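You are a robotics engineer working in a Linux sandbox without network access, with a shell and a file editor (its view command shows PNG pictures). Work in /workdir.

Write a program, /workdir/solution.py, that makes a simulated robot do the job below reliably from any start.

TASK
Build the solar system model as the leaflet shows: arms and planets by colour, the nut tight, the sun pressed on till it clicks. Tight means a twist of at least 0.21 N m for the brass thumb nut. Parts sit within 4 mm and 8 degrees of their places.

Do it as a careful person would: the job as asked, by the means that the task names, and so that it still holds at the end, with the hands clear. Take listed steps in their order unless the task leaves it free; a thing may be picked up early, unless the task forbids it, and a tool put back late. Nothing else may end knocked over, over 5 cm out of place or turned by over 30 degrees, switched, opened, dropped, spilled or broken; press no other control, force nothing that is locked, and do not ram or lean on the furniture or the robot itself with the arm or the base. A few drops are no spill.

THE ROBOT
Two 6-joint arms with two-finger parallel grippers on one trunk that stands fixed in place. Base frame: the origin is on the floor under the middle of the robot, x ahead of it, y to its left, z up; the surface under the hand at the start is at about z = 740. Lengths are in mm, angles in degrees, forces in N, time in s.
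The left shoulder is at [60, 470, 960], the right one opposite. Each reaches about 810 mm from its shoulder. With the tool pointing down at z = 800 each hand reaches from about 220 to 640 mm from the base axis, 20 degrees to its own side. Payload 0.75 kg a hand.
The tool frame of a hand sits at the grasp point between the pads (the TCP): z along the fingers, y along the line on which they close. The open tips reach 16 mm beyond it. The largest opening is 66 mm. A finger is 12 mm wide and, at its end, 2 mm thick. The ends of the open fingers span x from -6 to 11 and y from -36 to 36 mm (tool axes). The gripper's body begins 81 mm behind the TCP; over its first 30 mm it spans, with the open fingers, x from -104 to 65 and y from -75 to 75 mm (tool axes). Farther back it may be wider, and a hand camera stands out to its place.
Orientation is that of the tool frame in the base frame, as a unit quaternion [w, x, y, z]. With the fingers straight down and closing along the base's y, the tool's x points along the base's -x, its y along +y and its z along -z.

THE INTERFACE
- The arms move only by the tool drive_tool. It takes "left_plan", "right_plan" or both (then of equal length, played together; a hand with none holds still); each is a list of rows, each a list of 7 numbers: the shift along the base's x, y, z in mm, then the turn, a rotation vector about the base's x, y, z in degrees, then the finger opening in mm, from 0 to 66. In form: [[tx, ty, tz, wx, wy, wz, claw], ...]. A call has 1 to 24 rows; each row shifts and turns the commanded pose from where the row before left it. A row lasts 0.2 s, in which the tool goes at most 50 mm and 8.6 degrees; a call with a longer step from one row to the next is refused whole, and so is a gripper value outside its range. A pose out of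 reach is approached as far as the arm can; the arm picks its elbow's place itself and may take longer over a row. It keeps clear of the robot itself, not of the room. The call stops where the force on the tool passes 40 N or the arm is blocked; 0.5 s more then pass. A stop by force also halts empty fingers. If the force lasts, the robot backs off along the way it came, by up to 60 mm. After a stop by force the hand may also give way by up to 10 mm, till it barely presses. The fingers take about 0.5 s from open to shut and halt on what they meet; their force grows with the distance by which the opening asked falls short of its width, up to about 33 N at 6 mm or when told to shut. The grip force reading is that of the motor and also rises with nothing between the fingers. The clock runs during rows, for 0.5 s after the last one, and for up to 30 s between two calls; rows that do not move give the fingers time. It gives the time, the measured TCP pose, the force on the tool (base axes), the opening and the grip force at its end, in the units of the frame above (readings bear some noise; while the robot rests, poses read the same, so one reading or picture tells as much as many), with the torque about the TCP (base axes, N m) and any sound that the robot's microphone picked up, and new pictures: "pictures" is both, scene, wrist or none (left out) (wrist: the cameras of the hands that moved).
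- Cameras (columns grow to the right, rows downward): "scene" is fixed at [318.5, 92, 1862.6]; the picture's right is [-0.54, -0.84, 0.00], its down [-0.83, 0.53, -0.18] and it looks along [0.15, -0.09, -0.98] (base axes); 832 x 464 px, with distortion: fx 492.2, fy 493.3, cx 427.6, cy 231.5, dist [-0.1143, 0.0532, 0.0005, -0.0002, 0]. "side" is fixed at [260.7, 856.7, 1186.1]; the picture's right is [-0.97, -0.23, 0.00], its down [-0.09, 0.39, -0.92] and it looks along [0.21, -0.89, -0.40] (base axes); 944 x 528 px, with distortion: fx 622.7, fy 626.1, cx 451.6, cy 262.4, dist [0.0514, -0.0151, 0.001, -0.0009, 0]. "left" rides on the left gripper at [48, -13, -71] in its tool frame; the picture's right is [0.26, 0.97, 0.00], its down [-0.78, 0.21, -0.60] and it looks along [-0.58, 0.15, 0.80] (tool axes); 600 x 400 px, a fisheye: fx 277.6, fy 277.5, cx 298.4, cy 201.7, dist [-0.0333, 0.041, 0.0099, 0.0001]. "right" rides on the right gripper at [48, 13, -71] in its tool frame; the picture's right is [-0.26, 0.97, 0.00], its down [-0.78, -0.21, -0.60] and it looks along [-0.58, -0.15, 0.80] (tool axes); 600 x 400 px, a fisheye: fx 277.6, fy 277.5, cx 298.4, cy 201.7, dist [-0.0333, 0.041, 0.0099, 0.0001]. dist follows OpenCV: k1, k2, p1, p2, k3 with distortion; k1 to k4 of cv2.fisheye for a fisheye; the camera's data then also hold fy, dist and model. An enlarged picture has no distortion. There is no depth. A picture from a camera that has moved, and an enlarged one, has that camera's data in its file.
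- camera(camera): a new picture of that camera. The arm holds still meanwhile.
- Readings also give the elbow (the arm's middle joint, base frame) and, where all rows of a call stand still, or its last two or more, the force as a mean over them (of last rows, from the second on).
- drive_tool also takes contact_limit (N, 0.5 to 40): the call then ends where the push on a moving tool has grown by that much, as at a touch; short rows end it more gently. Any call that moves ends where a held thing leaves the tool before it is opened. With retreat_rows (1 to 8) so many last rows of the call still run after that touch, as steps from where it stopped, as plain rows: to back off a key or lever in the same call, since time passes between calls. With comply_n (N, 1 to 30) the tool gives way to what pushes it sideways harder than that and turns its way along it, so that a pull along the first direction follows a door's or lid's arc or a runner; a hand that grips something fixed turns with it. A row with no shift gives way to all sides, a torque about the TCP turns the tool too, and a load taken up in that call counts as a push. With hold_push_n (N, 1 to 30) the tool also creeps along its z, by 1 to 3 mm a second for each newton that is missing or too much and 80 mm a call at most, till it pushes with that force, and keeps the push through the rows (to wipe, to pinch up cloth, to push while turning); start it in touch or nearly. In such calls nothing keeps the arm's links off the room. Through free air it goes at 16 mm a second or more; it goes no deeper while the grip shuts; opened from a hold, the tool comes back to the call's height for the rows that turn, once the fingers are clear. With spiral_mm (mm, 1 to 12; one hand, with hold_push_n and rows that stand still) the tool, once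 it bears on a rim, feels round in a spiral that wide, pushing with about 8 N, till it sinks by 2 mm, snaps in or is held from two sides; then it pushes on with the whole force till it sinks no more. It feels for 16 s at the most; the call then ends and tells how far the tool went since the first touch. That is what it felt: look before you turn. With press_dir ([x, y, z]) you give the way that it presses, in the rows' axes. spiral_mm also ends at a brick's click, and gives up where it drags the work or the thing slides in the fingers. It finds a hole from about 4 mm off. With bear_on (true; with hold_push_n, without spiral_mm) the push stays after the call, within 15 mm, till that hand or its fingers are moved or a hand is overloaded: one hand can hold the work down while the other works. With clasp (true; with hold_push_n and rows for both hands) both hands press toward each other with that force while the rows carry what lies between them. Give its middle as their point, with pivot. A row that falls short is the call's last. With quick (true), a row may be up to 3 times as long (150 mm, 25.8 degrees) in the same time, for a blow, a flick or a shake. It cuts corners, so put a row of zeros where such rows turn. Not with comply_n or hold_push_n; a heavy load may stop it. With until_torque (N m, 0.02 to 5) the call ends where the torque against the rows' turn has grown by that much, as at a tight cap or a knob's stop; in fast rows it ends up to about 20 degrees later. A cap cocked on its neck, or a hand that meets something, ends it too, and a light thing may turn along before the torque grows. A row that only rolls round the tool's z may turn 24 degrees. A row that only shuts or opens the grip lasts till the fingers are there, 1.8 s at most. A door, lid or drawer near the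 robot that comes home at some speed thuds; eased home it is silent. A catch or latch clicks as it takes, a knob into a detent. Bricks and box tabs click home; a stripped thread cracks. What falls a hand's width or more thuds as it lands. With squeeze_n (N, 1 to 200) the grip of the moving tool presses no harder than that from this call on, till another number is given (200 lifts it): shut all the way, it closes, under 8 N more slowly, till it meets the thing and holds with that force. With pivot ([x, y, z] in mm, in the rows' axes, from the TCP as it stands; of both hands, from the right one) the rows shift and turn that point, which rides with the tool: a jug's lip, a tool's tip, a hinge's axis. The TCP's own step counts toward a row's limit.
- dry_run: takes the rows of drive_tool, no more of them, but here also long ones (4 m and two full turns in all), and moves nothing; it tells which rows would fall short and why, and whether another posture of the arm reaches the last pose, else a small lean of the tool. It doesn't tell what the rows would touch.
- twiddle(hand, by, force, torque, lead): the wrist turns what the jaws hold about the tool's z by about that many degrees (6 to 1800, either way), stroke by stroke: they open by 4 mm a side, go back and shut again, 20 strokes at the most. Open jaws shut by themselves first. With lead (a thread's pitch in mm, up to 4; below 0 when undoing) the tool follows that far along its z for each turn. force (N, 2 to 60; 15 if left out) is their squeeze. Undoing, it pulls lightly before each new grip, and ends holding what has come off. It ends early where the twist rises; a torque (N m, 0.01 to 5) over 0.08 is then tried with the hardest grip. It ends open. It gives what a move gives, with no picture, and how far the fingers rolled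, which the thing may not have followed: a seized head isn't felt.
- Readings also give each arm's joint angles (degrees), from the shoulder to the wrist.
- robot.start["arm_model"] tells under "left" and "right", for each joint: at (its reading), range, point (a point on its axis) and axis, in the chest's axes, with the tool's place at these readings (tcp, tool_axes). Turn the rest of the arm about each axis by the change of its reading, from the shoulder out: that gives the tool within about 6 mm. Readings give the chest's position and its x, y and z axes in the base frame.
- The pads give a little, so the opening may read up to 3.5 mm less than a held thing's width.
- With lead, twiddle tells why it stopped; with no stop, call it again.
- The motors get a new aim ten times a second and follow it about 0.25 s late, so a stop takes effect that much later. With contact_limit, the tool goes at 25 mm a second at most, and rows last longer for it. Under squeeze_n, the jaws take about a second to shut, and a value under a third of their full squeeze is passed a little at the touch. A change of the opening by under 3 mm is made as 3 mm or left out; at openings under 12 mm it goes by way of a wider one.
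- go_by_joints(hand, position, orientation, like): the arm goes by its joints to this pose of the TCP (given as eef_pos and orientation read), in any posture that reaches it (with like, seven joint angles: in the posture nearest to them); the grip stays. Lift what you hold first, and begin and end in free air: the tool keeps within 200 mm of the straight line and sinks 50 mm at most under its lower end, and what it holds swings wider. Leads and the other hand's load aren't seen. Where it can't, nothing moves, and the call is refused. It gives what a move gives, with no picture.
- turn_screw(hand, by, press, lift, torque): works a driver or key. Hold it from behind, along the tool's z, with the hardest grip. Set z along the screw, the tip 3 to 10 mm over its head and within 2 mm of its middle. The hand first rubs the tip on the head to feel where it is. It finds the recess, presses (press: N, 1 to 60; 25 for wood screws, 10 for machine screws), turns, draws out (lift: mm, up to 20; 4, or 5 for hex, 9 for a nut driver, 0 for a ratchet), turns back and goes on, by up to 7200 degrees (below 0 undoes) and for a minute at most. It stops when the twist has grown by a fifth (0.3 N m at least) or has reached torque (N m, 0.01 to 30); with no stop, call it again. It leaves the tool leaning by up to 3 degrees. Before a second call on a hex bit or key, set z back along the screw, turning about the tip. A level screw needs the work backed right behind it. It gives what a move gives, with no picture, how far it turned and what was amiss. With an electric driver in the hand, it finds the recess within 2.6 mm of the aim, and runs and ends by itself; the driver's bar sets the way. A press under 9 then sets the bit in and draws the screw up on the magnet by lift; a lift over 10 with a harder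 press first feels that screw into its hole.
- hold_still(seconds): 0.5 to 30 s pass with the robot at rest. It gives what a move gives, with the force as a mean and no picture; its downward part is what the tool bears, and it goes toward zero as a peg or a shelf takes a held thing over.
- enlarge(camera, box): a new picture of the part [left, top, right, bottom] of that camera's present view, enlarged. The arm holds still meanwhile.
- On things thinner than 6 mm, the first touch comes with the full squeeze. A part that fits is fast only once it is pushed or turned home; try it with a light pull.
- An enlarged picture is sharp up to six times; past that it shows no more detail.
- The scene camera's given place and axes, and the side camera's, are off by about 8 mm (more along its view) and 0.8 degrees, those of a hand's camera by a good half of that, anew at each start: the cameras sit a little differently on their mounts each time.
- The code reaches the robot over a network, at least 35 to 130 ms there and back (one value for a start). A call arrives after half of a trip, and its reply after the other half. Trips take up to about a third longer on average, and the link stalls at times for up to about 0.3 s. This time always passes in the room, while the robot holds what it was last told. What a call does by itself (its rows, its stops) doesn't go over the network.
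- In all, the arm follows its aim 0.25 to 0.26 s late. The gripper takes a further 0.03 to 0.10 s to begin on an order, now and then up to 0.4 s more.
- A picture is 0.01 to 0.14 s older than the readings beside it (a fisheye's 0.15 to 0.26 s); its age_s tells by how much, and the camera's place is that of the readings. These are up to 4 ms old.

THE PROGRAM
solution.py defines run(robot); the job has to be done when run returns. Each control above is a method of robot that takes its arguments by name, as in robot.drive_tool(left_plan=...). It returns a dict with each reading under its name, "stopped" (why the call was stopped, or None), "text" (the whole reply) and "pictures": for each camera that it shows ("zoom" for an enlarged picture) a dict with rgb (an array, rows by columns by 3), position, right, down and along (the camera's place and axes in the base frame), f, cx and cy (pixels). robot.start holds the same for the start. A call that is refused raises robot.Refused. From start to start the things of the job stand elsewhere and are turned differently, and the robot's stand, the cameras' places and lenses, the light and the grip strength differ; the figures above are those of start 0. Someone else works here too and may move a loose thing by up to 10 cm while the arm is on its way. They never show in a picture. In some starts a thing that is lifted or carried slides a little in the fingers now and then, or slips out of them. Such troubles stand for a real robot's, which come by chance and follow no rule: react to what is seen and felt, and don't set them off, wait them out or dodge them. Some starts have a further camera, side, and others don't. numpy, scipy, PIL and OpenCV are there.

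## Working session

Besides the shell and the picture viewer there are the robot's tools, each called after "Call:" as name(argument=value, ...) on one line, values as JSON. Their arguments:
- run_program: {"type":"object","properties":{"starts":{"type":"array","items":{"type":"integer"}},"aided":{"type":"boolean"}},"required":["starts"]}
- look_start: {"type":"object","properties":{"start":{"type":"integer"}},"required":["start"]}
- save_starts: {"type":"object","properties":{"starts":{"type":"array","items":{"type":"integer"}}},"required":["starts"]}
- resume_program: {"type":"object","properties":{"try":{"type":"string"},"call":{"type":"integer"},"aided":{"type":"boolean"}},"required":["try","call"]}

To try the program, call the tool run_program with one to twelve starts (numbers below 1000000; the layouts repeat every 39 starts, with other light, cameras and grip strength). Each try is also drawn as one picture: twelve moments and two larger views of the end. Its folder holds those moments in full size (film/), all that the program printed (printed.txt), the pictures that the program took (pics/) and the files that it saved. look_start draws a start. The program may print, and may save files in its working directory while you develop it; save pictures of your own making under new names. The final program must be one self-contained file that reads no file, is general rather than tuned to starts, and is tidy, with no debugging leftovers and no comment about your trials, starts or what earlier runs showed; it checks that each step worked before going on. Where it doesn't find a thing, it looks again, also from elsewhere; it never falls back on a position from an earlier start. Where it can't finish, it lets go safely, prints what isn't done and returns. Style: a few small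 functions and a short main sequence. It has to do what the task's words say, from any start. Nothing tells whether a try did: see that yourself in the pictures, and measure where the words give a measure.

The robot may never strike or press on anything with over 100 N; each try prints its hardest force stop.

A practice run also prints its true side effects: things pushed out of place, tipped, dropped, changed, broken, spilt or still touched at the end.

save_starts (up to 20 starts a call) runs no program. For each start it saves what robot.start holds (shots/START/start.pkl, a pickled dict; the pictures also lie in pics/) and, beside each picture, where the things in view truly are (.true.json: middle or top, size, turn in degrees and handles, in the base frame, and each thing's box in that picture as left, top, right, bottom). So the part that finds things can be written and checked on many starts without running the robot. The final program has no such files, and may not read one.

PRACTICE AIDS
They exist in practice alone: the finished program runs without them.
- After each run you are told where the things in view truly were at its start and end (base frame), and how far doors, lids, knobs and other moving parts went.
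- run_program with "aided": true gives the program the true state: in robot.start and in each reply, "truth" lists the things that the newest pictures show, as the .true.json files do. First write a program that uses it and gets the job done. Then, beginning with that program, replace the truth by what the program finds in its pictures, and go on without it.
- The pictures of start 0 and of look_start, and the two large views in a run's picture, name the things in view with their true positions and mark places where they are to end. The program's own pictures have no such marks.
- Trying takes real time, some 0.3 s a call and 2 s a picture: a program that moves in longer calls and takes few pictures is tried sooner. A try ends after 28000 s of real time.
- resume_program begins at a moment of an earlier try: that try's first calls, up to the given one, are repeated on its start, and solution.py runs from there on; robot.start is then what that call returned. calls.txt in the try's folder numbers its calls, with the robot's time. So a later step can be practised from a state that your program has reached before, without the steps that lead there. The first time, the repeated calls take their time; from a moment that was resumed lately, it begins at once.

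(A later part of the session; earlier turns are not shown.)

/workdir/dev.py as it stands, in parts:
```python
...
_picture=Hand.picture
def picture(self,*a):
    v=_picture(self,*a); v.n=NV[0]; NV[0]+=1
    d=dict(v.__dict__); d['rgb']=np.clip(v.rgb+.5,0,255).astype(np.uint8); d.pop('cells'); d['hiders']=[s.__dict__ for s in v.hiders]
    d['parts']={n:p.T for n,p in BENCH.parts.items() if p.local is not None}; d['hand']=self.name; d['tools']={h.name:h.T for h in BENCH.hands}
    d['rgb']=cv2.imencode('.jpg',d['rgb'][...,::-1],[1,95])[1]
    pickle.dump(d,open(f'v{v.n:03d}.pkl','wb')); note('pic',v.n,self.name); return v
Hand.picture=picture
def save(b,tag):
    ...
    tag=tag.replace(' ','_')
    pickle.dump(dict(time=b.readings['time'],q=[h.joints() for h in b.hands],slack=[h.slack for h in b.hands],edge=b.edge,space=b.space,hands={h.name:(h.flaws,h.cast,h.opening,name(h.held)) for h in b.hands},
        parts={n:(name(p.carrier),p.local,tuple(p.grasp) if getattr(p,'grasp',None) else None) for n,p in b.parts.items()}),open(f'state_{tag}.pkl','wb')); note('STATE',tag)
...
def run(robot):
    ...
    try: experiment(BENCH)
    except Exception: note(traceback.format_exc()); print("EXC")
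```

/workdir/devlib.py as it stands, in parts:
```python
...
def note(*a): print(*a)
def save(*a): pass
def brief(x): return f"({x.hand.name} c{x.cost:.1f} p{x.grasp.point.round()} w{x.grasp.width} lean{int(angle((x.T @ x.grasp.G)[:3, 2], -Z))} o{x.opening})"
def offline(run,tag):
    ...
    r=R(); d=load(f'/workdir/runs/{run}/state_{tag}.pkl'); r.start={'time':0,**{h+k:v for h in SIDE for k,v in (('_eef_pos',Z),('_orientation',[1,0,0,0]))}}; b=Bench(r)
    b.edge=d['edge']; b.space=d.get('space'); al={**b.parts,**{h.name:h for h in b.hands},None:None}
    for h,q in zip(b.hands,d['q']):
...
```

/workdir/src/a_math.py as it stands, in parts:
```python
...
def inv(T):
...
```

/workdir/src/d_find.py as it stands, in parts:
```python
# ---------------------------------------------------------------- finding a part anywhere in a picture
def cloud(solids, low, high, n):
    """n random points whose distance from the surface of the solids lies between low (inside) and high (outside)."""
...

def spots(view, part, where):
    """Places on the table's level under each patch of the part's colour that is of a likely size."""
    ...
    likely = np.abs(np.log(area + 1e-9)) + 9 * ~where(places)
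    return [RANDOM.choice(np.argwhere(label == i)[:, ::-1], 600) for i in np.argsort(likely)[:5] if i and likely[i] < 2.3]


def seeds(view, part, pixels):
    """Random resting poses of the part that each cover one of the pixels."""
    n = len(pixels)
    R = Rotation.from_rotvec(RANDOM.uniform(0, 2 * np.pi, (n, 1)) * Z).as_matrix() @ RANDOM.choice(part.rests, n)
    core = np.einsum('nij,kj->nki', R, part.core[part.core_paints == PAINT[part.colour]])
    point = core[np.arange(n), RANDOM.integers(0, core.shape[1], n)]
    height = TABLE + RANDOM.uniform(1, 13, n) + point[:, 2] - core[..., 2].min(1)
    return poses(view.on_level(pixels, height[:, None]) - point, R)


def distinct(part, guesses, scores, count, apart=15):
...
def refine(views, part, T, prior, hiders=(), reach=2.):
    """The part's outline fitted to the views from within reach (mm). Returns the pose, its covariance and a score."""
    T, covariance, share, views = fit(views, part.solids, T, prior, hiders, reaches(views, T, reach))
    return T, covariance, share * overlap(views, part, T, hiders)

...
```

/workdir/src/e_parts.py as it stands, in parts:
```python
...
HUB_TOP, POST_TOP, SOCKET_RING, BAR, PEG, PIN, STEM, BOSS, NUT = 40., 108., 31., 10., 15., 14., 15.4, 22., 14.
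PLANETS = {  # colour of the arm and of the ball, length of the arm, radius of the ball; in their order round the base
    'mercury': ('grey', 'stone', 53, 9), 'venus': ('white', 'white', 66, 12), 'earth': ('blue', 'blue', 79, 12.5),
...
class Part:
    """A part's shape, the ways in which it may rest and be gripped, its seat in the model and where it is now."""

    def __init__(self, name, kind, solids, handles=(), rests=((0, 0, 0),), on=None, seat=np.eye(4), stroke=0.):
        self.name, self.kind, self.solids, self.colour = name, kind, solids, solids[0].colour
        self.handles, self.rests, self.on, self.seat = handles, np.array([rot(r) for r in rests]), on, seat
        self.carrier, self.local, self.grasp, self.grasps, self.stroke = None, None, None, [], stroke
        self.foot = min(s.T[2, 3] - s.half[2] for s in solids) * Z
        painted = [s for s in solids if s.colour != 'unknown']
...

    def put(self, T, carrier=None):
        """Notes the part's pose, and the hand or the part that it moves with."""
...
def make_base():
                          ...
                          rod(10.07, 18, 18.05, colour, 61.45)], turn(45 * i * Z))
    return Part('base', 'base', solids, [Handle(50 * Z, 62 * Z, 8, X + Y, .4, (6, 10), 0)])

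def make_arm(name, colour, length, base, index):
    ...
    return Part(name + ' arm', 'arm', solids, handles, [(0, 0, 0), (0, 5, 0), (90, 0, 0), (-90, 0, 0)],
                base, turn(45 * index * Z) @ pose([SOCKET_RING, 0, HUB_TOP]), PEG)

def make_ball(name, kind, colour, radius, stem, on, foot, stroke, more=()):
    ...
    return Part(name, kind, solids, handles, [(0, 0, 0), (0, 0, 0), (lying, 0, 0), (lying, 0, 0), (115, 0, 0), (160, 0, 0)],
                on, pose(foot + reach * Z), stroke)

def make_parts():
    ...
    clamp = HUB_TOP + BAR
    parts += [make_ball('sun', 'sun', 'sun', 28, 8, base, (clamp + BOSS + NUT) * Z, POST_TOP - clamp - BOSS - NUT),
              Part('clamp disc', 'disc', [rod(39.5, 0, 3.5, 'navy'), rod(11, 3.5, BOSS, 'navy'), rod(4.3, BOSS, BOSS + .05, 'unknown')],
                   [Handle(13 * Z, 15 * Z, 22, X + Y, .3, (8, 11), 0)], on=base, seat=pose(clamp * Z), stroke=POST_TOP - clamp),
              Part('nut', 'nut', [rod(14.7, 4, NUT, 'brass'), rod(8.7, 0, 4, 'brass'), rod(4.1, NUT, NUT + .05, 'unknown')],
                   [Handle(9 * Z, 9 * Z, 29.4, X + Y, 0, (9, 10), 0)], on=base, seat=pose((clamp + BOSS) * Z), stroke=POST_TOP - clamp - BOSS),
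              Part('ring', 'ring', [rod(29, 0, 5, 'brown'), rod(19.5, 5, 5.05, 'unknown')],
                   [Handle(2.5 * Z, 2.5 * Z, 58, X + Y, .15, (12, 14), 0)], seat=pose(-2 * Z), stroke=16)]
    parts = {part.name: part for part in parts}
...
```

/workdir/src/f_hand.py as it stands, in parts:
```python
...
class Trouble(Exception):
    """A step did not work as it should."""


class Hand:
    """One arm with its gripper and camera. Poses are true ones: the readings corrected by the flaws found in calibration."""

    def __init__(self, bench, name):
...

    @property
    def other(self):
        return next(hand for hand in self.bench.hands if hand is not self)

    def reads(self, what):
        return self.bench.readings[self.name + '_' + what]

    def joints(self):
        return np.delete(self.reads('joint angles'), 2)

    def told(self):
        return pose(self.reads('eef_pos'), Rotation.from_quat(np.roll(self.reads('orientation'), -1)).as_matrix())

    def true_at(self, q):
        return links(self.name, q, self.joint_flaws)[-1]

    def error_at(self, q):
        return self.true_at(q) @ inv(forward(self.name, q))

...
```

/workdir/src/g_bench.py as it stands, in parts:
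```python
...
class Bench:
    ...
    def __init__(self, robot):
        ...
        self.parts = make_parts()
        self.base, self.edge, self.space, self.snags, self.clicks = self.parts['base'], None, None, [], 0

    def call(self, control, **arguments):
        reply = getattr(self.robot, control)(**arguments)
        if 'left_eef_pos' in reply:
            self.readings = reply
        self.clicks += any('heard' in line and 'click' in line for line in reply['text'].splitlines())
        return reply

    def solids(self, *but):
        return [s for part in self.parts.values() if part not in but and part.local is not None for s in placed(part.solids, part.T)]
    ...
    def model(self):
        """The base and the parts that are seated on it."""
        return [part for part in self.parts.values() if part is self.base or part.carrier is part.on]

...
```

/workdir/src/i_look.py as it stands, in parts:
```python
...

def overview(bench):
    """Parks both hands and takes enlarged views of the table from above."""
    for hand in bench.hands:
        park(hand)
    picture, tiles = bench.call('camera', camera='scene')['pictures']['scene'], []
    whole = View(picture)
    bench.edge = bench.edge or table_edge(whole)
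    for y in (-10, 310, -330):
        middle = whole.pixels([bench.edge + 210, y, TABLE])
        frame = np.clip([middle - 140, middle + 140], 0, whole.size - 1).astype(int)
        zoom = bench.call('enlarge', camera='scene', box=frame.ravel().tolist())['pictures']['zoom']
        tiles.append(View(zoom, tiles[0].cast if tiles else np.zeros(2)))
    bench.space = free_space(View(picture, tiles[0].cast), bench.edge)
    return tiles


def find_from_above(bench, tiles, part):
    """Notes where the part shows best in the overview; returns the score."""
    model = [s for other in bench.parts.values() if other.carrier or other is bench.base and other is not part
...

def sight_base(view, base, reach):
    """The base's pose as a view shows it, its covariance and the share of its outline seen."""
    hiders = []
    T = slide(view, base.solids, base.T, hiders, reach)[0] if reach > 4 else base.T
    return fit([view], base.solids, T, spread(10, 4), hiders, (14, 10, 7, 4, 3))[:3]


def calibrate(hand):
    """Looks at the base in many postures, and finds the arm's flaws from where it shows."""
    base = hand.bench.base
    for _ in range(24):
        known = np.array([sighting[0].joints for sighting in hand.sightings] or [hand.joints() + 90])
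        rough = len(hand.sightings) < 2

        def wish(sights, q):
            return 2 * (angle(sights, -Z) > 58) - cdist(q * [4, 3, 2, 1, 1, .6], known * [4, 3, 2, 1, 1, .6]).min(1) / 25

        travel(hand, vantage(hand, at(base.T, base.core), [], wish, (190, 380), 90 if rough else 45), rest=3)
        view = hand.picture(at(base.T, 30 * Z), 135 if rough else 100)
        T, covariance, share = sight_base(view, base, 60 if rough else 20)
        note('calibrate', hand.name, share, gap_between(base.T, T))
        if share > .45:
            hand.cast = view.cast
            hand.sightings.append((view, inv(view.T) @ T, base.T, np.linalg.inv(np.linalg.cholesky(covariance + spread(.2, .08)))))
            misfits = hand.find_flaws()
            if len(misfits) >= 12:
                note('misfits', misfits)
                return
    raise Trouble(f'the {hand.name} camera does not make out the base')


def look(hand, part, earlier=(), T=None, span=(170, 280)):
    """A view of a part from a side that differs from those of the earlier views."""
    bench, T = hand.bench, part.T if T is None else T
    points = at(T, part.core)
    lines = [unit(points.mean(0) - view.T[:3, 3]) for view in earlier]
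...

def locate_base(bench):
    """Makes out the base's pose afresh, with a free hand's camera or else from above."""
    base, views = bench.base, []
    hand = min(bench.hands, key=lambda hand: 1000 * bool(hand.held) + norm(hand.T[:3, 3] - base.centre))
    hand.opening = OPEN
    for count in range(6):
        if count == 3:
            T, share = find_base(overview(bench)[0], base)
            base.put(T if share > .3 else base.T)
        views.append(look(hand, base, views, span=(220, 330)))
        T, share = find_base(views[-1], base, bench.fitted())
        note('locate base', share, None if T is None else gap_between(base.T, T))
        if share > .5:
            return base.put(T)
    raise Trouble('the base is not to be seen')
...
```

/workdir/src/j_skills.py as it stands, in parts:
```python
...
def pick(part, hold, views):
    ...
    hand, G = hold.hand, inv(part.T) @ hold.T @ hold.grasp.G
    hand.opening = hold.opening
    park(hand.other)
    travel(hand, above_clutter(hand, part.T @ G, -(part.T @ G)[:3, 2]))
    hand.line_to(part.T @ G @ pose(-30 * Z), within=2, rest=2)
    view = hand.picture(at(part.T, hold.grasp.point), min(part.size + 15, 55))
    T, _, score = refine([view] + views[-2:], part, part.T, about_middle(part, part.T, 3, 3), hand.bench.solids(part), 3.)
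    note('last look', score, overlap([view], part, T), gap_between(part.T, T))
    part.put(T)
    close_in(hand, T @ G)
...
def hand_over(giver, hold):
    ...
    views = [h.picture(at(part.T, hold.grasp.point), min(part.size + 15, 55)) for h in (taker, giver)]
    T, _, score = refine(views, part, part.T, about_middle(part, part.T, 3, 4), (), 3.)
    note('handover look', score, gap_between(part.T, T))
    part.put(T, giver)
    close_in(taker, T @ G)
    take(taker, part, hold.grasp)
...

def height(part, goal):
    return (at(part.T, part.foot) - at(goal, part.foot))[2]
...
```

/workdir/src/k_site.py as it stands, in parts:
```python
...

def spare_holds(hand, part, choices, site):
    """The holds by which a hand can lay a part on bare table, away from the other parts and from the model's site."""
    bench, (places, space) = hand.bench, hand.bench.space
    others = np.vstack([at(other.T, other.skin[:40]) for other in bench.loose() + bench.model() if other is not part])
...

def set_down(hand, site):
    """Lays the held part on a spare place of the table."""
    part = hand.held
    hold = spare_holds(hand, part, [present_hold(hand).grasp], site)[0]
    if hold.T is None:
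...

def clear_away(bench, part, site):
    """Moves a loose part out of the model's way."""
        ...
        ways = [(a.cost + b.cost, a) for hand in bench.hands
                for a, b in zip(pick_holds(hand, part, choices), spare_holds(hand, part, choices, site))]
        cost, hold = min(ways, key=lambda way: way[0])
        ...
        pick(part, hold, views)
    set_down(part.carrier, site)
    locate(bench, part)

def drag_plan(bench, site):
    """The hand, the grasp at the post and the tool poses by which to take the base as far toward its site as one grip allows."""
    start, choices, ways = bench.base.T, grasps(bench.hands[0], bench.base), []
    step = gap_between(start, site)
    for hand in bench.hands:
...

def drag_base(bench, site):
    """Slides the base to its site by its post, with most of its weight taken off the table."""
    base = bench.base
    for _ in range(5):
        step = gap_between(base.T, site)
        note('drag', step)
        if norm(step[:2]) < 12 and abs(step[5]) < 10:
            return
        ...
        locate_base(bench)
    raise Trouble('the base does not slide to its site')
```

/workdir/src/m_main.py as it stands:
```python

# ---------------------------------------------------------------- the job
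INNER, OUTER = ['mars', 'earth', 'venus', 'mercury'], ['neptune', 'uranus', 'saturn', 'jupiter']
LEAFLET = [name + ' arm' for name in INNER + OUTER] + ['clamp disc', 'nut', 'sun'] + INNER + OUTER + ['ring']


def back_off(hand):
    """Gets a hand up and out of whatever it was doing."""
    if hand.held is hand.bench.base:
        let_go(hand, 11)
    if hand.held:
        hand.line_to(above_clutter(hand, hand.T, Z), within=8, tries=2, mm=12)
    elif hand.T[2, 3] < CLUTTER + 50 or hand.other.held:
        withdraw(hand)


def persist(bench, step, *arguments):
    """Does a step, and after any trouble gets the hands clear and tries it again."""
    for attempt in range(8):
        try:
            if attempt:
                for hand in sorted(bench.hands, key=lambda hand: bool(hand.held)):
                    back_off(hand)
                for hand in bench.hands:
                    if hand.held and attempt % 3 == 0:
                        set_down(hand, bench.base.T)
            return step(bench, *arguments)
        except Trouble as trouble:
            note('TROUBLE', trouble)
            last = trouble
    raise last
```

```bash
cd /workdir; cp -r src tmp/src_old1; ./py - <<'E'
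from sub import *
# ---- finding
fn('d_','seeds','''
def seeds(view, part, pixels):
    """Random resting poses of the part that each cover one of the pixels: on the table or a board, or less often higher up."""
    n = len(pixels)
    R = Rotation.from_rotvec(RANDOM.uniform(0, 2 * np.pi, (n, 1)) * Z).as_matrix() @ RANDOM.choice(part.rests, n)
    core = np.einsum('nij,kj->nki', R, part.core[part.core_paints == PAINT[part.colour]])
    point = core[np.arange(n), RANDOM.integers(0, core.shape[1], n)]
    height = TABLE + RANDOM.uniform(1, RANDOM.choice([13, 13, 28, 55], n)) + point[:, 2] - core[..., 2].min(1)
    return poses(view.on_level(pixels, height[:, None]) - point, R)
''')
fn('d_','find','''
def best_fits(views, part, guesses, hiders, count=2):
    """The best pose of the part near each of so many of the likeliest guesses, with its score; the best comes first."""
    guesses, scores = climb(views, part, distinct(part, guesses, glance(views, part, guesses), 5 * count, 25))
    found = []
    for T in distinct(part, guesses, scores, count, 25):
        T = fit(views, part.solids[:1], T, about_middle(part, T, 4, 12), hiders, reaches(views, T, 3.))[0]
        found.append(max((refine(views, part, T, about_middle(part, T, 3, 15), hiders) for T in variants(views, part, T, hiders)),
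                         key=lambda match: match.score))
    return sorted(found, key=lambda match: -match.score)


def find(views, part, where, hiders=(), count=2):
    """The likeliest poses of a part in the views among the places allowed."""
    guesses = [seeds(view, part, pixels) for view in views for pixels in spots(view, part, where, count + 3)]
    return best_fits(views, part, np.vstack(guesses), hiders, count) if guesses else []


def track(views, part, T, prior, hiders=()):
    """The pose of a part that is thought to be at T, but may have slid or turned by much more than the prior says."""
    near = refine(views, part, T, prior, hiders, 3.)
    guesses = np.array([nudge(T, step) for step in RANDOM.multivariate_normal(np.zeros(6), 25 * prior, 800)])
    far = [match for match in best_fits(views, part, guesses, hiders) if part.turned(match.T, T) < 60]
    return far[0] if far and far[0].score > 1.2 * near.score + .02 else near
''')
sub('d_',"def spots(view, part, where):","def spots(view, part, where, count):","np.argsort(likely)[:5]","np.argsort(likely)[:count]",
 '''from within reach (mm). Returns the pose, its covariance and a score."""
    T, covariance, share, views = fit(views, part.solids, T, prior, hiders, reaches(views, T, reach))
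    return T, covariance, share * overlap(views, part, T, hiders)''','''from within reach (mm)."""
    T, _, share, views = fit(views, part.solids, T, prior, hiders, reaches(views, T, reach))
    return Match(T, share * overlap(views, part, T, hiders))''',
 "def cloud(solids","Match = namedtuple('Match', 'T score')\n\n\ndef cloud(solids")
# ---- parts
sub('e_',"rests=((0, 0, 0),), on=None, seat=np.eye(4), stroke=0.):","rests=((0, 0, 0),), on=None, seat=np.eye(4), stroke=0., crown=None):",
"""        self.carrier, self.local, self.grasp, self.grasps, self.stroke = None, None, None, [], stroke
""","""        self.stroke, self.crown, self.proud = stroke, crown, PROUD.get(kind, 0.)
        self.carrier, self.local, self.grasp, self.grasps, self.misses = None, None, None, [], []
""",
'''    """A part's shape, the ways in which it may rest and be gripped, its seat in the model and where it is now."""''',
'''    """A part's shape, the ways in which it may rest and be gripped, its seat in the model and where it is now.
    It goes down on to its seat by its stroke. Its crown is the level and the gap at which fingertips can press on it."""''',
"""    def put(self, T, carrier=None):""",'''    @property
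    def seated(self):
        return self.carrier is self.on

    def turned(self, A, B):
        """By how many degrees two poses of the part differ, in the ways that show."""
        return norm(rotvec(inv(A) @ B)) if self.kind == 'arm' else angle(A[:3, 2], B[:3, 2])

    def offset(self, goal):
        """How far the part's foot is from where it is at the goal."""
        return at(self.T, self.foot) - at(goal, self.foot)

    def rise(self, goal):
        """How high the part stands over its goal; infinitely high if it is not in line with it."""
        offset = self.offset(goal)
        return offset[2] if norm(offset[:2]) < 4 and offset[2] > -5 and self.turned(self.T, goal) < 20 else np.inf

    def put(self, T, carrier=None):''',
"PLANETS = {","PROUD = {'nut': 7.5, 'sun': 3.}  # how far over their seats these parts stay until they are screwed or pressed down\nPLANETS = {",
"pose([SOCKET_RING, 0, HUB_TOP]), PEG)","pose([SOCKET_RING, 0, HUB_TOP]), PEG, (BAR, 2))",
"on, pose(foot + reach * Z), stroke)","on, pose(foot + reach * Z), stroke, (.9 * radius, .85 * radius))",
"base, (clamp + BOSS + NUT) * Z, POST_TOP - clamp - BOSS - NUT)","base, (POST_TOP - 16) * Z, 16)",
"stroke=POST_TOP - clamp),","stroke=POST_TOP - clamp, crown=(3.5, 40)),",
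"seat=pose(-2 * Z), stroke=16)","seat=pose(-2 * Z), stroke=16, crown=(4, 46))",
"rod(29, 0, 5, 'brown'), rod(19.5, 5, 5.05, 'unknown')","rod(29, 0, 4, 'brown'), rod(19.5, 4, 4.05, 'unknown')","Handle(2.5 * Z, 2.5 * Z, 58","Handle(2 * Z, 2 * Z, 58",
"[Handle(50 * Z, 62 * Z, 8,","[Handle(64 * Z, 72 * Z, 8,")
# ---- hand, bench
fn('f_','roll','''
    def roll(self, degrees, rate, rest=0, **options):
        """Turns the last joint alone, clockwise as seen from the wrist, by so many degrees a row."""
        n = int(abs(degrees) / rate) + 1
        return self.drive([np.r_[0, 0, 0, self.aim[:, 2] * degrees / n]] * n + [STILL] * rest, **options)
''')
sub('f_','''    """A step did not work as it should."""
''','''    """A step did not work as it should."""


class Hopeless(Exception):
    """The job cannot be finished."""
''')
sub('g_',"self.base, self.edge, self.space, self.snags, self.clicks = self.parts['base'], None, None, [], 0",
"self.base, self.site, self.edge, self.space = self.parts['base'], None, 210., None\n        self.snags, self.clicks = [], 0",
"""        reply = getattr(self.robot, control)(**arguments)
""","""        try:
            reply = getattr(self.robot, control)(**arguments)
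        except self.robot.Refused as refusal:
            raise Trouble(f'the robot refused a move: {refusal}')
""","if part is self.base or part.carrier is part.on]","if part.seated]",
"    def solids(self, *but):",'''    def free_hand(self, point):
        """The empty hand that is best placed for a point."""
        return min((hand for hand in self.hands if not hand.held), key=lambda hand: norm(shoulder(hand.name) - point))

    def solids(self, *but):''')
# ---- looking
fn('i_','overview','''
def overview(bench):
    """Parks both hands and joins enlarged views from above into one sharp picture of the table, at a pixel to the mm."""
    for hand in bench.hands:
        park(hand)
    whole = View(bench.call('camera', camera='scene')['pictures']['scene'])
    bench.edge, eye = table_edge(whole), whole.T[:3, 3]
    y, x = np.meshgrid(np.arange(640., -640, -1), bench.edge + np.arange(470., -40, -1))
    points = np.stack([x, y, 0 * x + TABLE], -1)
    rgb, tiles = np.zeros(points.shape, np.float32), np.clip(whole.pixels(points) // (whole.size / 3), 0, 2) @ [1, 3]
    for tile in np.unique(tiles):
        frame = np.clip((np.array([[-.03], [1.03]]) + [tile % 3, tile // 3]) * whole.size / 3, 0, whole.size - 1).astype(int)
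        zoom = bench.call('enlarge', camera='scene', box=frame.ravel().tolist())['pictures']['zoom']
        rgb[tiles == tile] = sample(zoom['rgb'], View(zoom).pixels(points[tiles == tile]))
    view = View(dict(rgb=rgb, position=eye, along=-Z, right=-Y, f=eye[2] - TABLE, cx=y[0, 0] - eye[1], cy=x[0, 0] - eye[0]))
    keep(view)
    return [view]
''')
fn('i_','find_from_above','''
def sweep(bench):
    """Wide views of all the table with the hands' cameras."""
    views = []
    for y, x in ((400, 110), (400, 300), (130, 300), (130, 110), (-130, 110), (-130, 300), (-400, 300), (-400, 110)):
        place = np.array([bench.edge + x, y, TABLE])
        hand, points = bench.free_hand(place), place + 120 * np.array([X, Y, -X, -Y])
        travel(hand, vantage(hand, points, hand.other.solids(), lambda sights, q: (angle(sights, -Z) / 30) ** 2, (280, 400)), rest=3)
        views.append(hand.picture(place, 190))
    return views


def pick_out(bench, parts, views):
    """Notes where each of the parts shows best in views of the table; a place counts for less
    where another part accounts for what is seen, or where a closer look has failed before."""
    def worth(view, part, match):
        eye, points = view.T[:3, 3], at(match.T, part.core)
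        covered = np.mean(cast(bench.solids(), eye, unit(points - eye))[0] >= 0)
        return match.score * (1 - .8 * covered) * .3 ** sum(norm(miss - at(match.T, part.middle)) < 25 for miss in part.misses)

    model, found = [s for part in bench.model() for s in placed(part.solids, part.T)], []
    for part in parts:
        part.put(None)
        found += [(view, part, match) for view in views for match in find([view], part, bench.on_table, model, 4)]
    while found:
        view, part, match = best = max(found, key=lambda sighting: worth(*sighting))
        note('picked out', part.name, worth(*best), match.score, at(match.T, part.middle), int(angle(match.T[:3, 2], Z)))
        part.put(match.T)
        found = [sighting for sighting in found if sighting[1] is not part]
''')
fn('i_','sight_base','''
def sight_base(view, base, reach):
    """The base's pose as a view shows it, its covariance and the share of its outline seen."""
    return fit([view], base.solids, slide(view, base.solids, base.T, (), reach)[0], spread(10, 4), (), (14, 10, 7, 4, 3))[:3]


def base_from_above(bench):
    """Notes the base's pose as the overview shows it, and returns the overview."""
    views = overview(bench)
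    T, share = find_base(views[0], bench.base, bench.fitted())
    note('base from above', share, None if T is None else (T[:3, 3], bearing(T[:3, 0])))
    if share < .3:
        raise Trouble('the base is not to be seen from above')
    bench.base.put(T)
    return views
''')
fn('i_','calibrate','''
def calibrate(hand):
    """Looks at the base in many postures, and finds the arm's flaws from where it shows."""
    base, hand.sightings, failures = hand.bench.base, [], 0
    hand.set_flaws(np.zeros(42))
    while len(hand.sightings) < 12:
        known = np.array([sighting[0].joints for sighting in hand.sightings] or [hand.joints() + 90])
        rough = len(hand.sightings) < 2

        def wish(sights, q):
            return 2 * (angle(sights, -Z) > 58) - cdist(q * [4, 3, 2, 1, 1, .6], known * [4, 3, 2, 1, 1, .6]).min(1) / 25

        travel(hand, vantage(hand, at(base.T, base.core), [], wish, (190, 380), 90 if rough else 45), rest=3)
        view = hand.picture(at(base.T, 30 * Z), 135 if rough else 100)
        T, covariance, share = sight_base(view, base, 60 if rough else 20)
        note('calibrate', hand.name, share, gap_between(base.T, T))
        failures = 0 if share > .45 else failures + 1
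        if failures == 3:
            raise Trouble(f'the {hand.name} camera does not make out the base')
        if not failures:
            hand.cast = view.cast
            hand.sightings.append((view, inv(view.T) @ T, base.T, np.linalg.inv(np.linalg.cholesky(covariance + spread(.2, .08)))))
            misfits = hand.find_flaws()
    note('misfits', misfits)
    hand.sightings = []
''')
fn('i_','locate_base','''
def locate_base(bench):
    """Makes out the base's pose afresh with a free hand's camera; if need be it is first looked for from above."""
    base, views = bench.base, []
    for count in range(6):
        if count == 3:
            base_from_above(bench)
        views.append(look(bench.free_hand(base.centre), base, views, (220, 330)))
        T, share = find_base(views[-1], base, bench.fitted())
        note('locate base', share, None if T is None else gap_between(base.T, T))
        if share > .5 - .03 * count:
            return base.put(T)
    raise Trouble('the base is not to be seen')
''')
fn('i_','locate','''
def look_closely(bench, part):
    """Notes a loose part's pose as close views show it, and returns these; none if it is not where it is thought to be."""
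    hand, hiders, centre, views = bench.free_hand(part.centre), bench.solids(part), part.centre, []
    for count in range(1, 5):
        views = views[-2:] + [look(hand, part, views)]
        if count > 1:
            found = find(views, part, lambda places: np.linalg.norm(places - centre, axis=1) < part.size + 60, hiders)
            T, score = max(found + [refine(views, part, part.T, about_middle(part, part.T, 3, 5), hiders)], key=lambda match: match.score)
            note('locate', part.name, count, score, at(T, part.middle), int(angle(T[:3, 2], Z)), norm(at(T, part.middle) - part.centre))
            if score > .15:
                part.put(T)
            if score > .5 - .08 * count:
                return views
            if score < .04 * count - .03:
                break
    part.misses.append(centre)


def locate(bench, part):
    """Finds a loose part, where it was or else anywhere on the table. Returns close views that show it."""
    for search in (None, overview, overview, sweep, overview, sweep):
        if search:
            pick_out(bench, [part], search(bench))
        if part.local is not None and (views := look_closely(bench, part)):
            part.misses = []
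            return views
    raise Hopeless(f'the {part.name} is nowhere to be seen')


def look_over(bench, parts):
    """Looks at the model from above; those of the parts that do not show in their places count as loose again."""
    view, base = overview(bench)[0], bench.base
    view.slack = 4
    views = fit([view], base.solids, base.T, spread(.1, [.1, .1, 1]), placed(bench.fitted(), base.T))[3]
    for part in parts:
        note('look over', part.name, overlap(views, part, part.T, bench.solids(part)))
        if overlap(views, part, part.T, bench.solids(part)) < .3:
            part.put(part.T)
''')
sub('i_','''def look(hand, part, earlier=(), T=None, span=(170, 280)):''','''def look(hand, part, earlier=(), span=(170, 280)):''',"    bench, T = hand.bench, part.T if T is None else T\n","    bench, T, hand.opening = hand.bench, part.T, OPEN\n")
# ---- handling
s=open('src/j_skills.py').read()
s=s[:s.index('def height(part')]+'''def go_down(hand, goal, attempt):
    """Lines the held part up just over its seat and lowers it; it is pushed only where it does not plainly bear on a rim.
    Returns whether the hand has gone down as far as the part slides freely."""
    part, rounded = hand.held, hand.held.kind in ('ball', 'sun')
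    miss = hand.line_to(tool_for(part, goal, part.stroke + 1.5), within=.9, tries=7, point=at(part.local, part.foot), weights=(1, 1, .4, .3, .3, .3))
    note('hover', miss, part.offset(goal) - part.stroke * Z)
    hand.along([pose((part.stroke - 6 - part.offset(goal)[2]) * Z) @ hand.T], mm=2)
    note('entry', part.offset(goal) - part.stroke * Z)
    on_rim = part.offset(goal)[2] > part.stroke - 3.5
    if on_rim and attempt % 3 == 2 and not rounded:
        hand.push(5, .6, spiral_mm=3)
    elif on_rim and norm(part.offset(goal)[:2]) > 2.4:
        return False
    for feel in range(3):
        if feel:
            hand.push(5, .6, spiral_mm=1)
        hand.push(5, .6 + max(part.offset(goal)[2] - part.proud, 0) / 11)
        note('pushed', part.offset(goal))
        if not part.proud + 5 < part.offset(goal)[2] < part.stroke - 12:
            break
    return part.offset(goal)[2] < part.proud + 5


def insert(hand):
    """Puts the held part on its seat, and sees that it is on before the hand lets go; after a miss it lifts it and tries again."""
    part, held = hand.held, hand.held.local
    for attempt in range(8):
        goal = measure(hand)
        if part.turned(part.local, held) > 12 or norm((part.local - held)[:3, 3]) > 8:
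            raise Trouble(f'the {part.name} has shifted in the fingers')
        if go_down(hand, goal, attempt) and part.rise(measure(hand)) < min(part.proud + 6, part.stroke - 5):
            return
        hand.line_to(pose((part.stroke + 6 - part.offset(goal)[2]) * Z) @ hand.T, within=3, tries=2, mm=6, rest=2)
    raise Trouble(f'the {part.name} does not go on to its seat')


def seat(hold):
    """Brings the held part to its seat, lets go of it and notes where it is then seen."""
    hand, part, bench = hold.hand, hold.hand.held, hold.hand.bench
    bring(hold)
    insert(hand)
    let_go(hand, (hold.opening - hold.grasp.width) / 2)
    withdraw(hand)
    views = [h.picture(at(part.goal, part.middle), min(part.size + 20, 70)) for h in bench.hands]
    on, views = sight_support(bench, part, views)
    T, score = track(views, part, on @ part.seat @ pose(part.proud * Z), about_middle(part, part.goal, 2, 2), placed(part.on.solids, on))
    note('CHECK', part.name, score, gap_between(on @ part.seat, T))
    part.put(part.on.T @ inv(on) @ T)
    if score < .1:
        raise Trouble(f'the {part.name} is not to be seen in its place')


def reach_down(bench, part, point, tool_point, opening, lean):
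    """Brings a point of a hand's tool from above to a point of a part at its seat, with the fingers leaning by so much at most."""
    choices = [Grasp(pose(point - R @ tool_point, R), point, opening - 2, angle(R[:, 2], -Z) / 6) for R in random_axes(200, lean)]
    room = Room(bench.solids(part) + bench.walls())
    hold = min((hold for hand in bench.hands for hold in holds(hand, choices, part.goal[None], 0., room, (1,), lambda grasp: TABLE)),
               key=lambda hold: hold.cost)
    if hold.T is None:
        raise Trouble(f'no hand gets at the {part.name} from above')
    hand, T = hold.hand, hold.T @ hold.grasp.G
    hand.opening = opening
    park(hand.other)
    travel(hand, T @ pose(-60 * Z))
    hand.line_to(T @ pose(-45 * Z))
    close_in(hand, T)
    return hand


def press(bench, part, forces):
    """Presses a part down with the fingertips, with one force after the other until it clicks. Returns whether it did."""
    (level, gap), heard = part.crown, bench.clicks
    hand = reach_down(bench, part, (level + part.offset(part.goal)[2] + 4) * Z, [2.75, 0, 16], gap, 30)
    for force in forces:
        if bench.clicks == heard:
            hand.push(force, 2)
            note('press', force, at(hand.T, [2.75, 0, 16]) - at(part.goal, level * Z), np.array(hand.reads('contact_force')), hand.reads('finger_gap'))
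    hand.line_to(pose(15 * Z) @ hand.T, tries=1, mm=6)
    withdraw(hand)
    return bench.clicks > heard


def install(bench, part):
    """Gets a part from wherever it is on to its seat."""
    if not part.carrier:
        views = locate(bench, part)
        if part.rise(part.goal) > part.stroke - 5:
            pick(part, plan(bench, part), views)
            save(bench, part.name + ' picked')
        elif part.rise(part.goal) > part.proud + 2.5 and part.crown:
            press(bench, part, (6,) if part.kind == 'ring' else (6, 12))
            locate(bench, part)
    if part.carrier:
        while (hold := onward(part.carrier)).hand is not part.carrier:
            hand_over(part.carrier, hold)
        seat(hold)
    if part.rise(part.goal) > part.proud + 2.5:
        raise Trouble(f'the {part.name} does not sit in its place')
    part.put(part.goal, part.on)
'''
open('src/j_skills.py','w').write(s)
fn('j_','measure','''
def sight_support(bench, part, views):
    """The pose of what a part goes on, and the views shifted to agree on it. The base's pose is noted."""
    on = part.on
    solids = on.solids + (placed(on.on.solids, inv(on.local)) if part.kind == 'ring' else [])
    for view in views:
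        view.hiders = view.hiders + bench.solids(on, part, on.on if part.kind == 'ring' else None)
    T, _, share, views = fit(views, solids, on.T, spread([3, 3, 1.5], [.3, .3, 2]), placed(part.solids, part.T), reaches(views, part.T, 4))
    note('support', share, gap_between(on.T, T))
    if share < .25:
        raise Trouble(f'the {on.name} is not where it was')
    if on is bench.base:
        on.put(upright(T))
    for view in views:
        view.slack = .15
    return T, views


def measure(hand):
    """Makes out with both cameras how the hand holds its part, and where the part's seat is. Returns the latter."""
    bench, part = hand.bench, hand.held
    views = [h.picture(at(part.T, part.foot), 60 if part.on is bench.base else 48) for h in (hand, hand.other)]
    on, views = sight_support(bench, part, views)
    T, score = track(views, part, part.T, in_hand(hand, part, 2, 4), placed(part.on.solids, on))
    note('measure', score, gap_between(part.T, T))
    part.put(T, hand)
    return on @ part.seat
''')
sub('j_',"""    T, _, score = refine([view] + views[-2:], part, part.T, about_middle(part, part.T, 3, 3), hand.bench.solids(part), 3.)
    note('last look', score, overlap([view], part, T), gap_between(part.T, T))
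""","""    T, score = refine([view] + views[-2:], part, part.T, about_middle(part, part.T, 3, 3), hiders, 3.)
    note('last look', score, overlap([view], part, T, hiders), gap_between(part.T, T))
    if overlap([view], part, T, hiders) < .3:
        raise Trouble(f'the {part.name} is no longer where it was')
""","    hand.opening = hold.opening\n    park(hand.other)\n","    hand.opening, hiders = hold.opening, hand.bench.solids(part)\n    park(hand.other)\n",
"    T, _, score = refine(views, part, part.T, about_middle(part, part.T, 3, 4), (), 3.)\n","    T, score = track(views, part, part.T, about_middle(part, part.T, 3, 4))\n",
"""    part.put(T, giver)
    close_in""","""    shifted = part.turned(T, part.T) > 15 or norm(at(T, hold.grasp.point) - at(part.T, hold.grasp.point)) > 15
    part.put(T, giver)
    if shifted:
        raise Trouble(f'the {part.name} has shifted in the fingers')
    close_in""")
open('src/l_nut.py','w').write('''

# ---------------------------------------------------------------- the nut and the sun
TIGHT = .35  # N m at the wrist: the twist asked for, and enough more for the friction of the joint and of the nut's face


def new_grip(hand, level):
    """Opens the fingers, turns them back as far as they go and grips the nut again with the tool at this level."""
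    middle = np.r_[hand.T[:2, 3], level]
    hand.set_opening(46)
    hand.line_to(pose(middle + 9 * Z, hand.T[:3, :3]), within=3, tries=1)
    hand.roll(-150 - hand.side * hand.joints()[5], 23)
    hand.line_to(pose(middle, axes(-Z, hand.T[:3, 0])), within=2, tries=3, mm=8)
    hand.set_opening(0)
    note('grip', hand.T[:3, 3] - hand.bench.parts['nut'].goal[:3, 3], hand.reads('finger_gap'))
    if not 24 < hand.reads('finger_gap') < 33:
        raise Trouble('the fingers have lost the nut')


def pull_tight(hand):
    """Turns the nut by small steps, pressing down so that the base stays. Returns whether it got tight within this grip."""
    firm = 0
    while hand.side * hand.joints()[5] < 160:
        hand.roll(4, 1.5, rest=3, hold_push_n=16 + firm)
        note('twist', hand.twist(), hand.T[:3, 3] - hand.bench.parts['nut'].goal[:3, 3], hand.reads('contact_force')[2])
        if hand.twist() > TIGHT - .004 * firm:
            return True
        firm += int(hand.twist() > .15)
        if firm > 12:
            raise Trouble('the base turns with the nut')
    return False


def tighten(bench):
    """Runs the nut down its thread, stroke by stroke, pulls it tight and sees that it is down on the disc."""
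    nut = bench.parts['nut']
    hand, level = reach_down(bench, nut, 9 * Z, 10 * Z, 46, 0), nut.goal[2, 3] + 18
    for _ in range(14):
        new_grip(hand, level)
        snug = hand.roll(285, 6, until_torque=.1, hold_push_n=10)['stopped']
        note('stroke', hand.joints()[5], hand.twist(), hand.T[:3, 3] - nut.goal[:3, 3], hand.reads('finger_gap'))
        if snug and pull_tight(hand) and hand.T[2, 3] > level - 17:
            hand.roll(-1, 1)
            hand.set_opening(46)
            withdraw(hand)
            if seen_rise(bench, nut) < 2.5:
                return
            break
    raise Trouble('the nut does not get tight')


def seen_rise(bench, part):
    """How high over its seat a part of the model is seen to stand."""
    locate_base(bench)
    part.put(part.T)
    locate(bench, part)
    rise = part.rise(part.goal)
    note('seen rise', part.name, rise, gap_between(part.goal, part.T))
    part.put(part.goal, part.on)
    return rise


def click_sun(bench):
    """Presses the sun until it clicks, or is seen to be down all the way."""
    sun = bench.parts['sun']
    clicked = press(bench, sun, (8, 14, 20, 26, 30))
    if seen_rise(bench, sun) > 1.5 + 2 * clicked:
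        raise Trouble('the sun does not click home')
''')
# ---- site
sub('k_',"def spare_holds(hand, part, choices, site):","def spare_holds(hand, part, choices):","bench, (places, space) = hand.bench, hand.bench.space","bench, site, (places, space) = hand.bench, hand.bench.site, hand.bench.space",
"def set_down(hand, site):","def set_down(hand):","[present_hold(hand).grasp], site)[0]","[present_hold(hand).grasp])[0]","def clear_away(bench, part, site):","def clear_away(bench, part):",
"spare_holds(hand, part, choices, site))]","spare_holds(hand, part, choices))]","set_down(part.carrier, site)","set_down(part.carrier)",
"def drag_plan(bench, site):","def drag_plan(bench):","step = gap_between(start, site)","step = gap_between(start, bench.site)",
"def drag_base(bench, site):","def drag_base(bench):","    base = bench.base\n    for _ in range(5):","    base, site = bench.base, bench.site\n    for _ in range(4):",
"if norm(step[:2]) < 12 and abs(step[5]) < 10:","if norm(step[:2]) < 20 and abs(step[5]) < 12:","drag_plan(bench, site)","drag_plan(bench)",
"    raise Trouble('the base does not slide to its site')","    bench.site = base.T",
'''    """Slides the base to its site by its post, with most of its weight taken off the table."""''','''    """Slides the base to its site by its post, with most of its weight taken off the table; as near as it will go."""''')
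open('src/m_main.py','w').write('''

# ---------------------------------------------------------------- the job
ORDER = ['mars', 'earth', 'venus', 'mercury', 'neptune', 'uranus', 'saturn', 'jupiter']  # as in the leaflet


def back_off(hand):
    """Gets a hand up and out of whatever it was doing."""
    if hand.held is hand.bench.base:
        let_go(hand, 11)
    if hand.held:
        hand.line_to(above_clutter(hand, hand.T, Z), within=8, tries=2, mm=12)
    elif hand.T[2, 3] < CLUTTER + 100 or hand.other.held:
        hand.set_opening(max(hand.opening, hand.reads('finger_gap') + 14 * (hand.opening == 0)))
        withdraw(hand)


def recover(bench, afresh):
    """Gets the hands clear and makes out where the base is; to begin afresh, a held part is laid down."""
    for hand in sorted(bench.hands, key=lambda hand: bool(hand.held)):
        back_off(hand)
    if bench.site is not None:
        locate_base(bench)
    for hand in bench.hands:
        if hand.held and afresh:
            set_down(hand)


def persist(step, bench, *arguments):
    """Does a step, and after any trouble recovers and tries it again."""
    bench.snags = []
    for attempt in range(10):
        try:
            if attempt:
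                recover(bench, attempt % 3 == 0)
            return step(bench, *arguments)
        except Trouble as trouble:
            note('TROUBLE', trouble)
            reason = trouble
    raise Hopeless(reason)


def survey(bench):
    """Calibrates both hands on the base, which must not move meanwhile, and picks out all parts from above."""
    base_from_above(bench)
    before = bench.base.T
    for hand in bench.hands:
        calibrate(hand)
        park(hand)
    views = base_from_above(bench)
    if norm(gap_between(before, bench.base.T)) > 3:
        raise Trouble('the base was moved during the calibration')
    bench.space = free_space(views[0], bench.edge)
    pick_out(bench, [part for part in bench.parts.values() if part.on], views)
    save(bench, 'survey')


def make_room(bench):
    """Looks closely at all parts, chooses where to build the model and clears that place."""
    for part in sorted(bench.loose(), key=lambda part: part.centre[1]):
        persist(locate, bench, part)
    save(bench, 'located')
    bench.site, in_the_way = choose_site(bench)
    for part in in_the_way:
        persist(clear_away, bench, part)


def put_on(bench, names):
    """Puts these parts on the model in their order, and again any that is then not seen in its place."""
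    parts = [bench.parts[name] for name in names]
    for last in (False, True):
        for part in parts:
            if not part.seated:
                if part.kind == 'arm':
                    persist(drag_base, bench)
                persist(install, bench, part)
                save(bench, part.name)
        if not last and len(parts) > 2:
            persist(look_over, bench, parts)


def clear_hands(bench):
    recover(bench, True) if any(hand.held or hand.T[2, 3] < CLUTTER + 50 for hand in bench.hands) else None
    for hand in bench.hands:
        park(hand)


def build(bench):
    persist(survey, bench)
    make_room(bench)
    put_on(bench, [name + ' arm' for name in ORDER])
    put_on(bench, ['clamp disc', 'nut'])
    persist(tighten, bench)
    put_on(bench, ['sun'])
    persist(click_sun, bench)
    put_on(bench, ORDER + ['ring'])
''')
# ---- dev
sub('dev.py',"""    d['rgb']=cv2.imencode('.jpg',d['rgb'][...,::-1],[1,95])[1]
    pickle.dump(d,open(f'v{v.n:03d}.pkl','wb')); note('pic',v.n,self.name); return v
""","""    d['rgb']=cv2.imencode('.jpg',d['rgb'][...,::-1],[1,95])[1]; d['carriers']={n:p.carrier.name for n,p in BENCH.parts.items() if p.carrier}
    pickle.dump(d,open(f'v{v.n:03d}.pkl','wb')); note('pic',v.n,d['hand']); return v
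def picture(self,*a): return keep(_picture(self,*a),self.name)
""","""def picture(self,*a):
    v=_picture(self,*a); v.n""","""def keep(v,name='scene'):
    v.n""","d['hand']=self.name;","d['hand']=name;","edge=b.edge,space=b.space,","edge=b.edge,space=b.space,site=b.site,aim=[h.aim for h in b.hands],","b.space=d.get('space');","b.space=d.get('space'); b.site=d.get('site');",
"""    except Exception: note(traceback.format_exc()); print("EXC")""","""    except Hopeless as e: note('HOPELESS',e); print('HOPELESS',e)
    except Exception: note(traceback.format_exc()); print("EXC")
    import resource; note('cpu',time.process_time(),'rss',resource.getrusage(0).ru_maxrss//1000)""")
sub('devlib.py',"def save(*a): pass","def save(*a): pass\ndef keep(*a): pass","b.space=d.get('space');","b.space=d.get('space'); b.site=d.get('site');")
E
grep -n "refine(\|find(" src/*.py | grep -v "def "; cat > tmp/t.py <<'E'
from devlib import *
from truth import *
out=[]
for i in range(39):
    v=View(start(i)['pictures']['scene']); out.append(int(table_edge(v)))
print(out)
E
./py tmp/t.py
```

```text
src/d_find.py:131:        found.append(max((refine(views, part, T, about_middle(part, T, 3, 15), hiders) for T in variants(views, part, T, hiders)),
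src/d_find.py:144:    near = refine(views, part, T, prior, hiders, 3.)
src/i_look.py:68:        found += [(view, part, match) for view in views for match in find([view], part, bench.on_table, model, 4)]
src/i_look.py:172:            found = find(views, part, lambda places: np.linalg.norm(places - centre, axis=1) < part.size + 60, hiders)
src/i_look.py:173:            T, score = max(found + [refine(views, part, part.T, about_middle(part, part.T, 3, 5), hiders)], key=lambda match: match.score)
src/j_skills.py:56:    T, score = refine([view] + views[-2:], part, part.T, about_middle(part, part.T, 3, 3), hiders, 3.)
[285, 291, 316, 270, 277, 274, 273, 272, 242, 230, 264, 282, 259, 234, 251, 256, 283, 280, 241, 280, 274, 220, 272, 284, 228, 228, 281, 228, 222, 271, 268, 215, 257, 215, 232, 232, 256, 227, 221]
```

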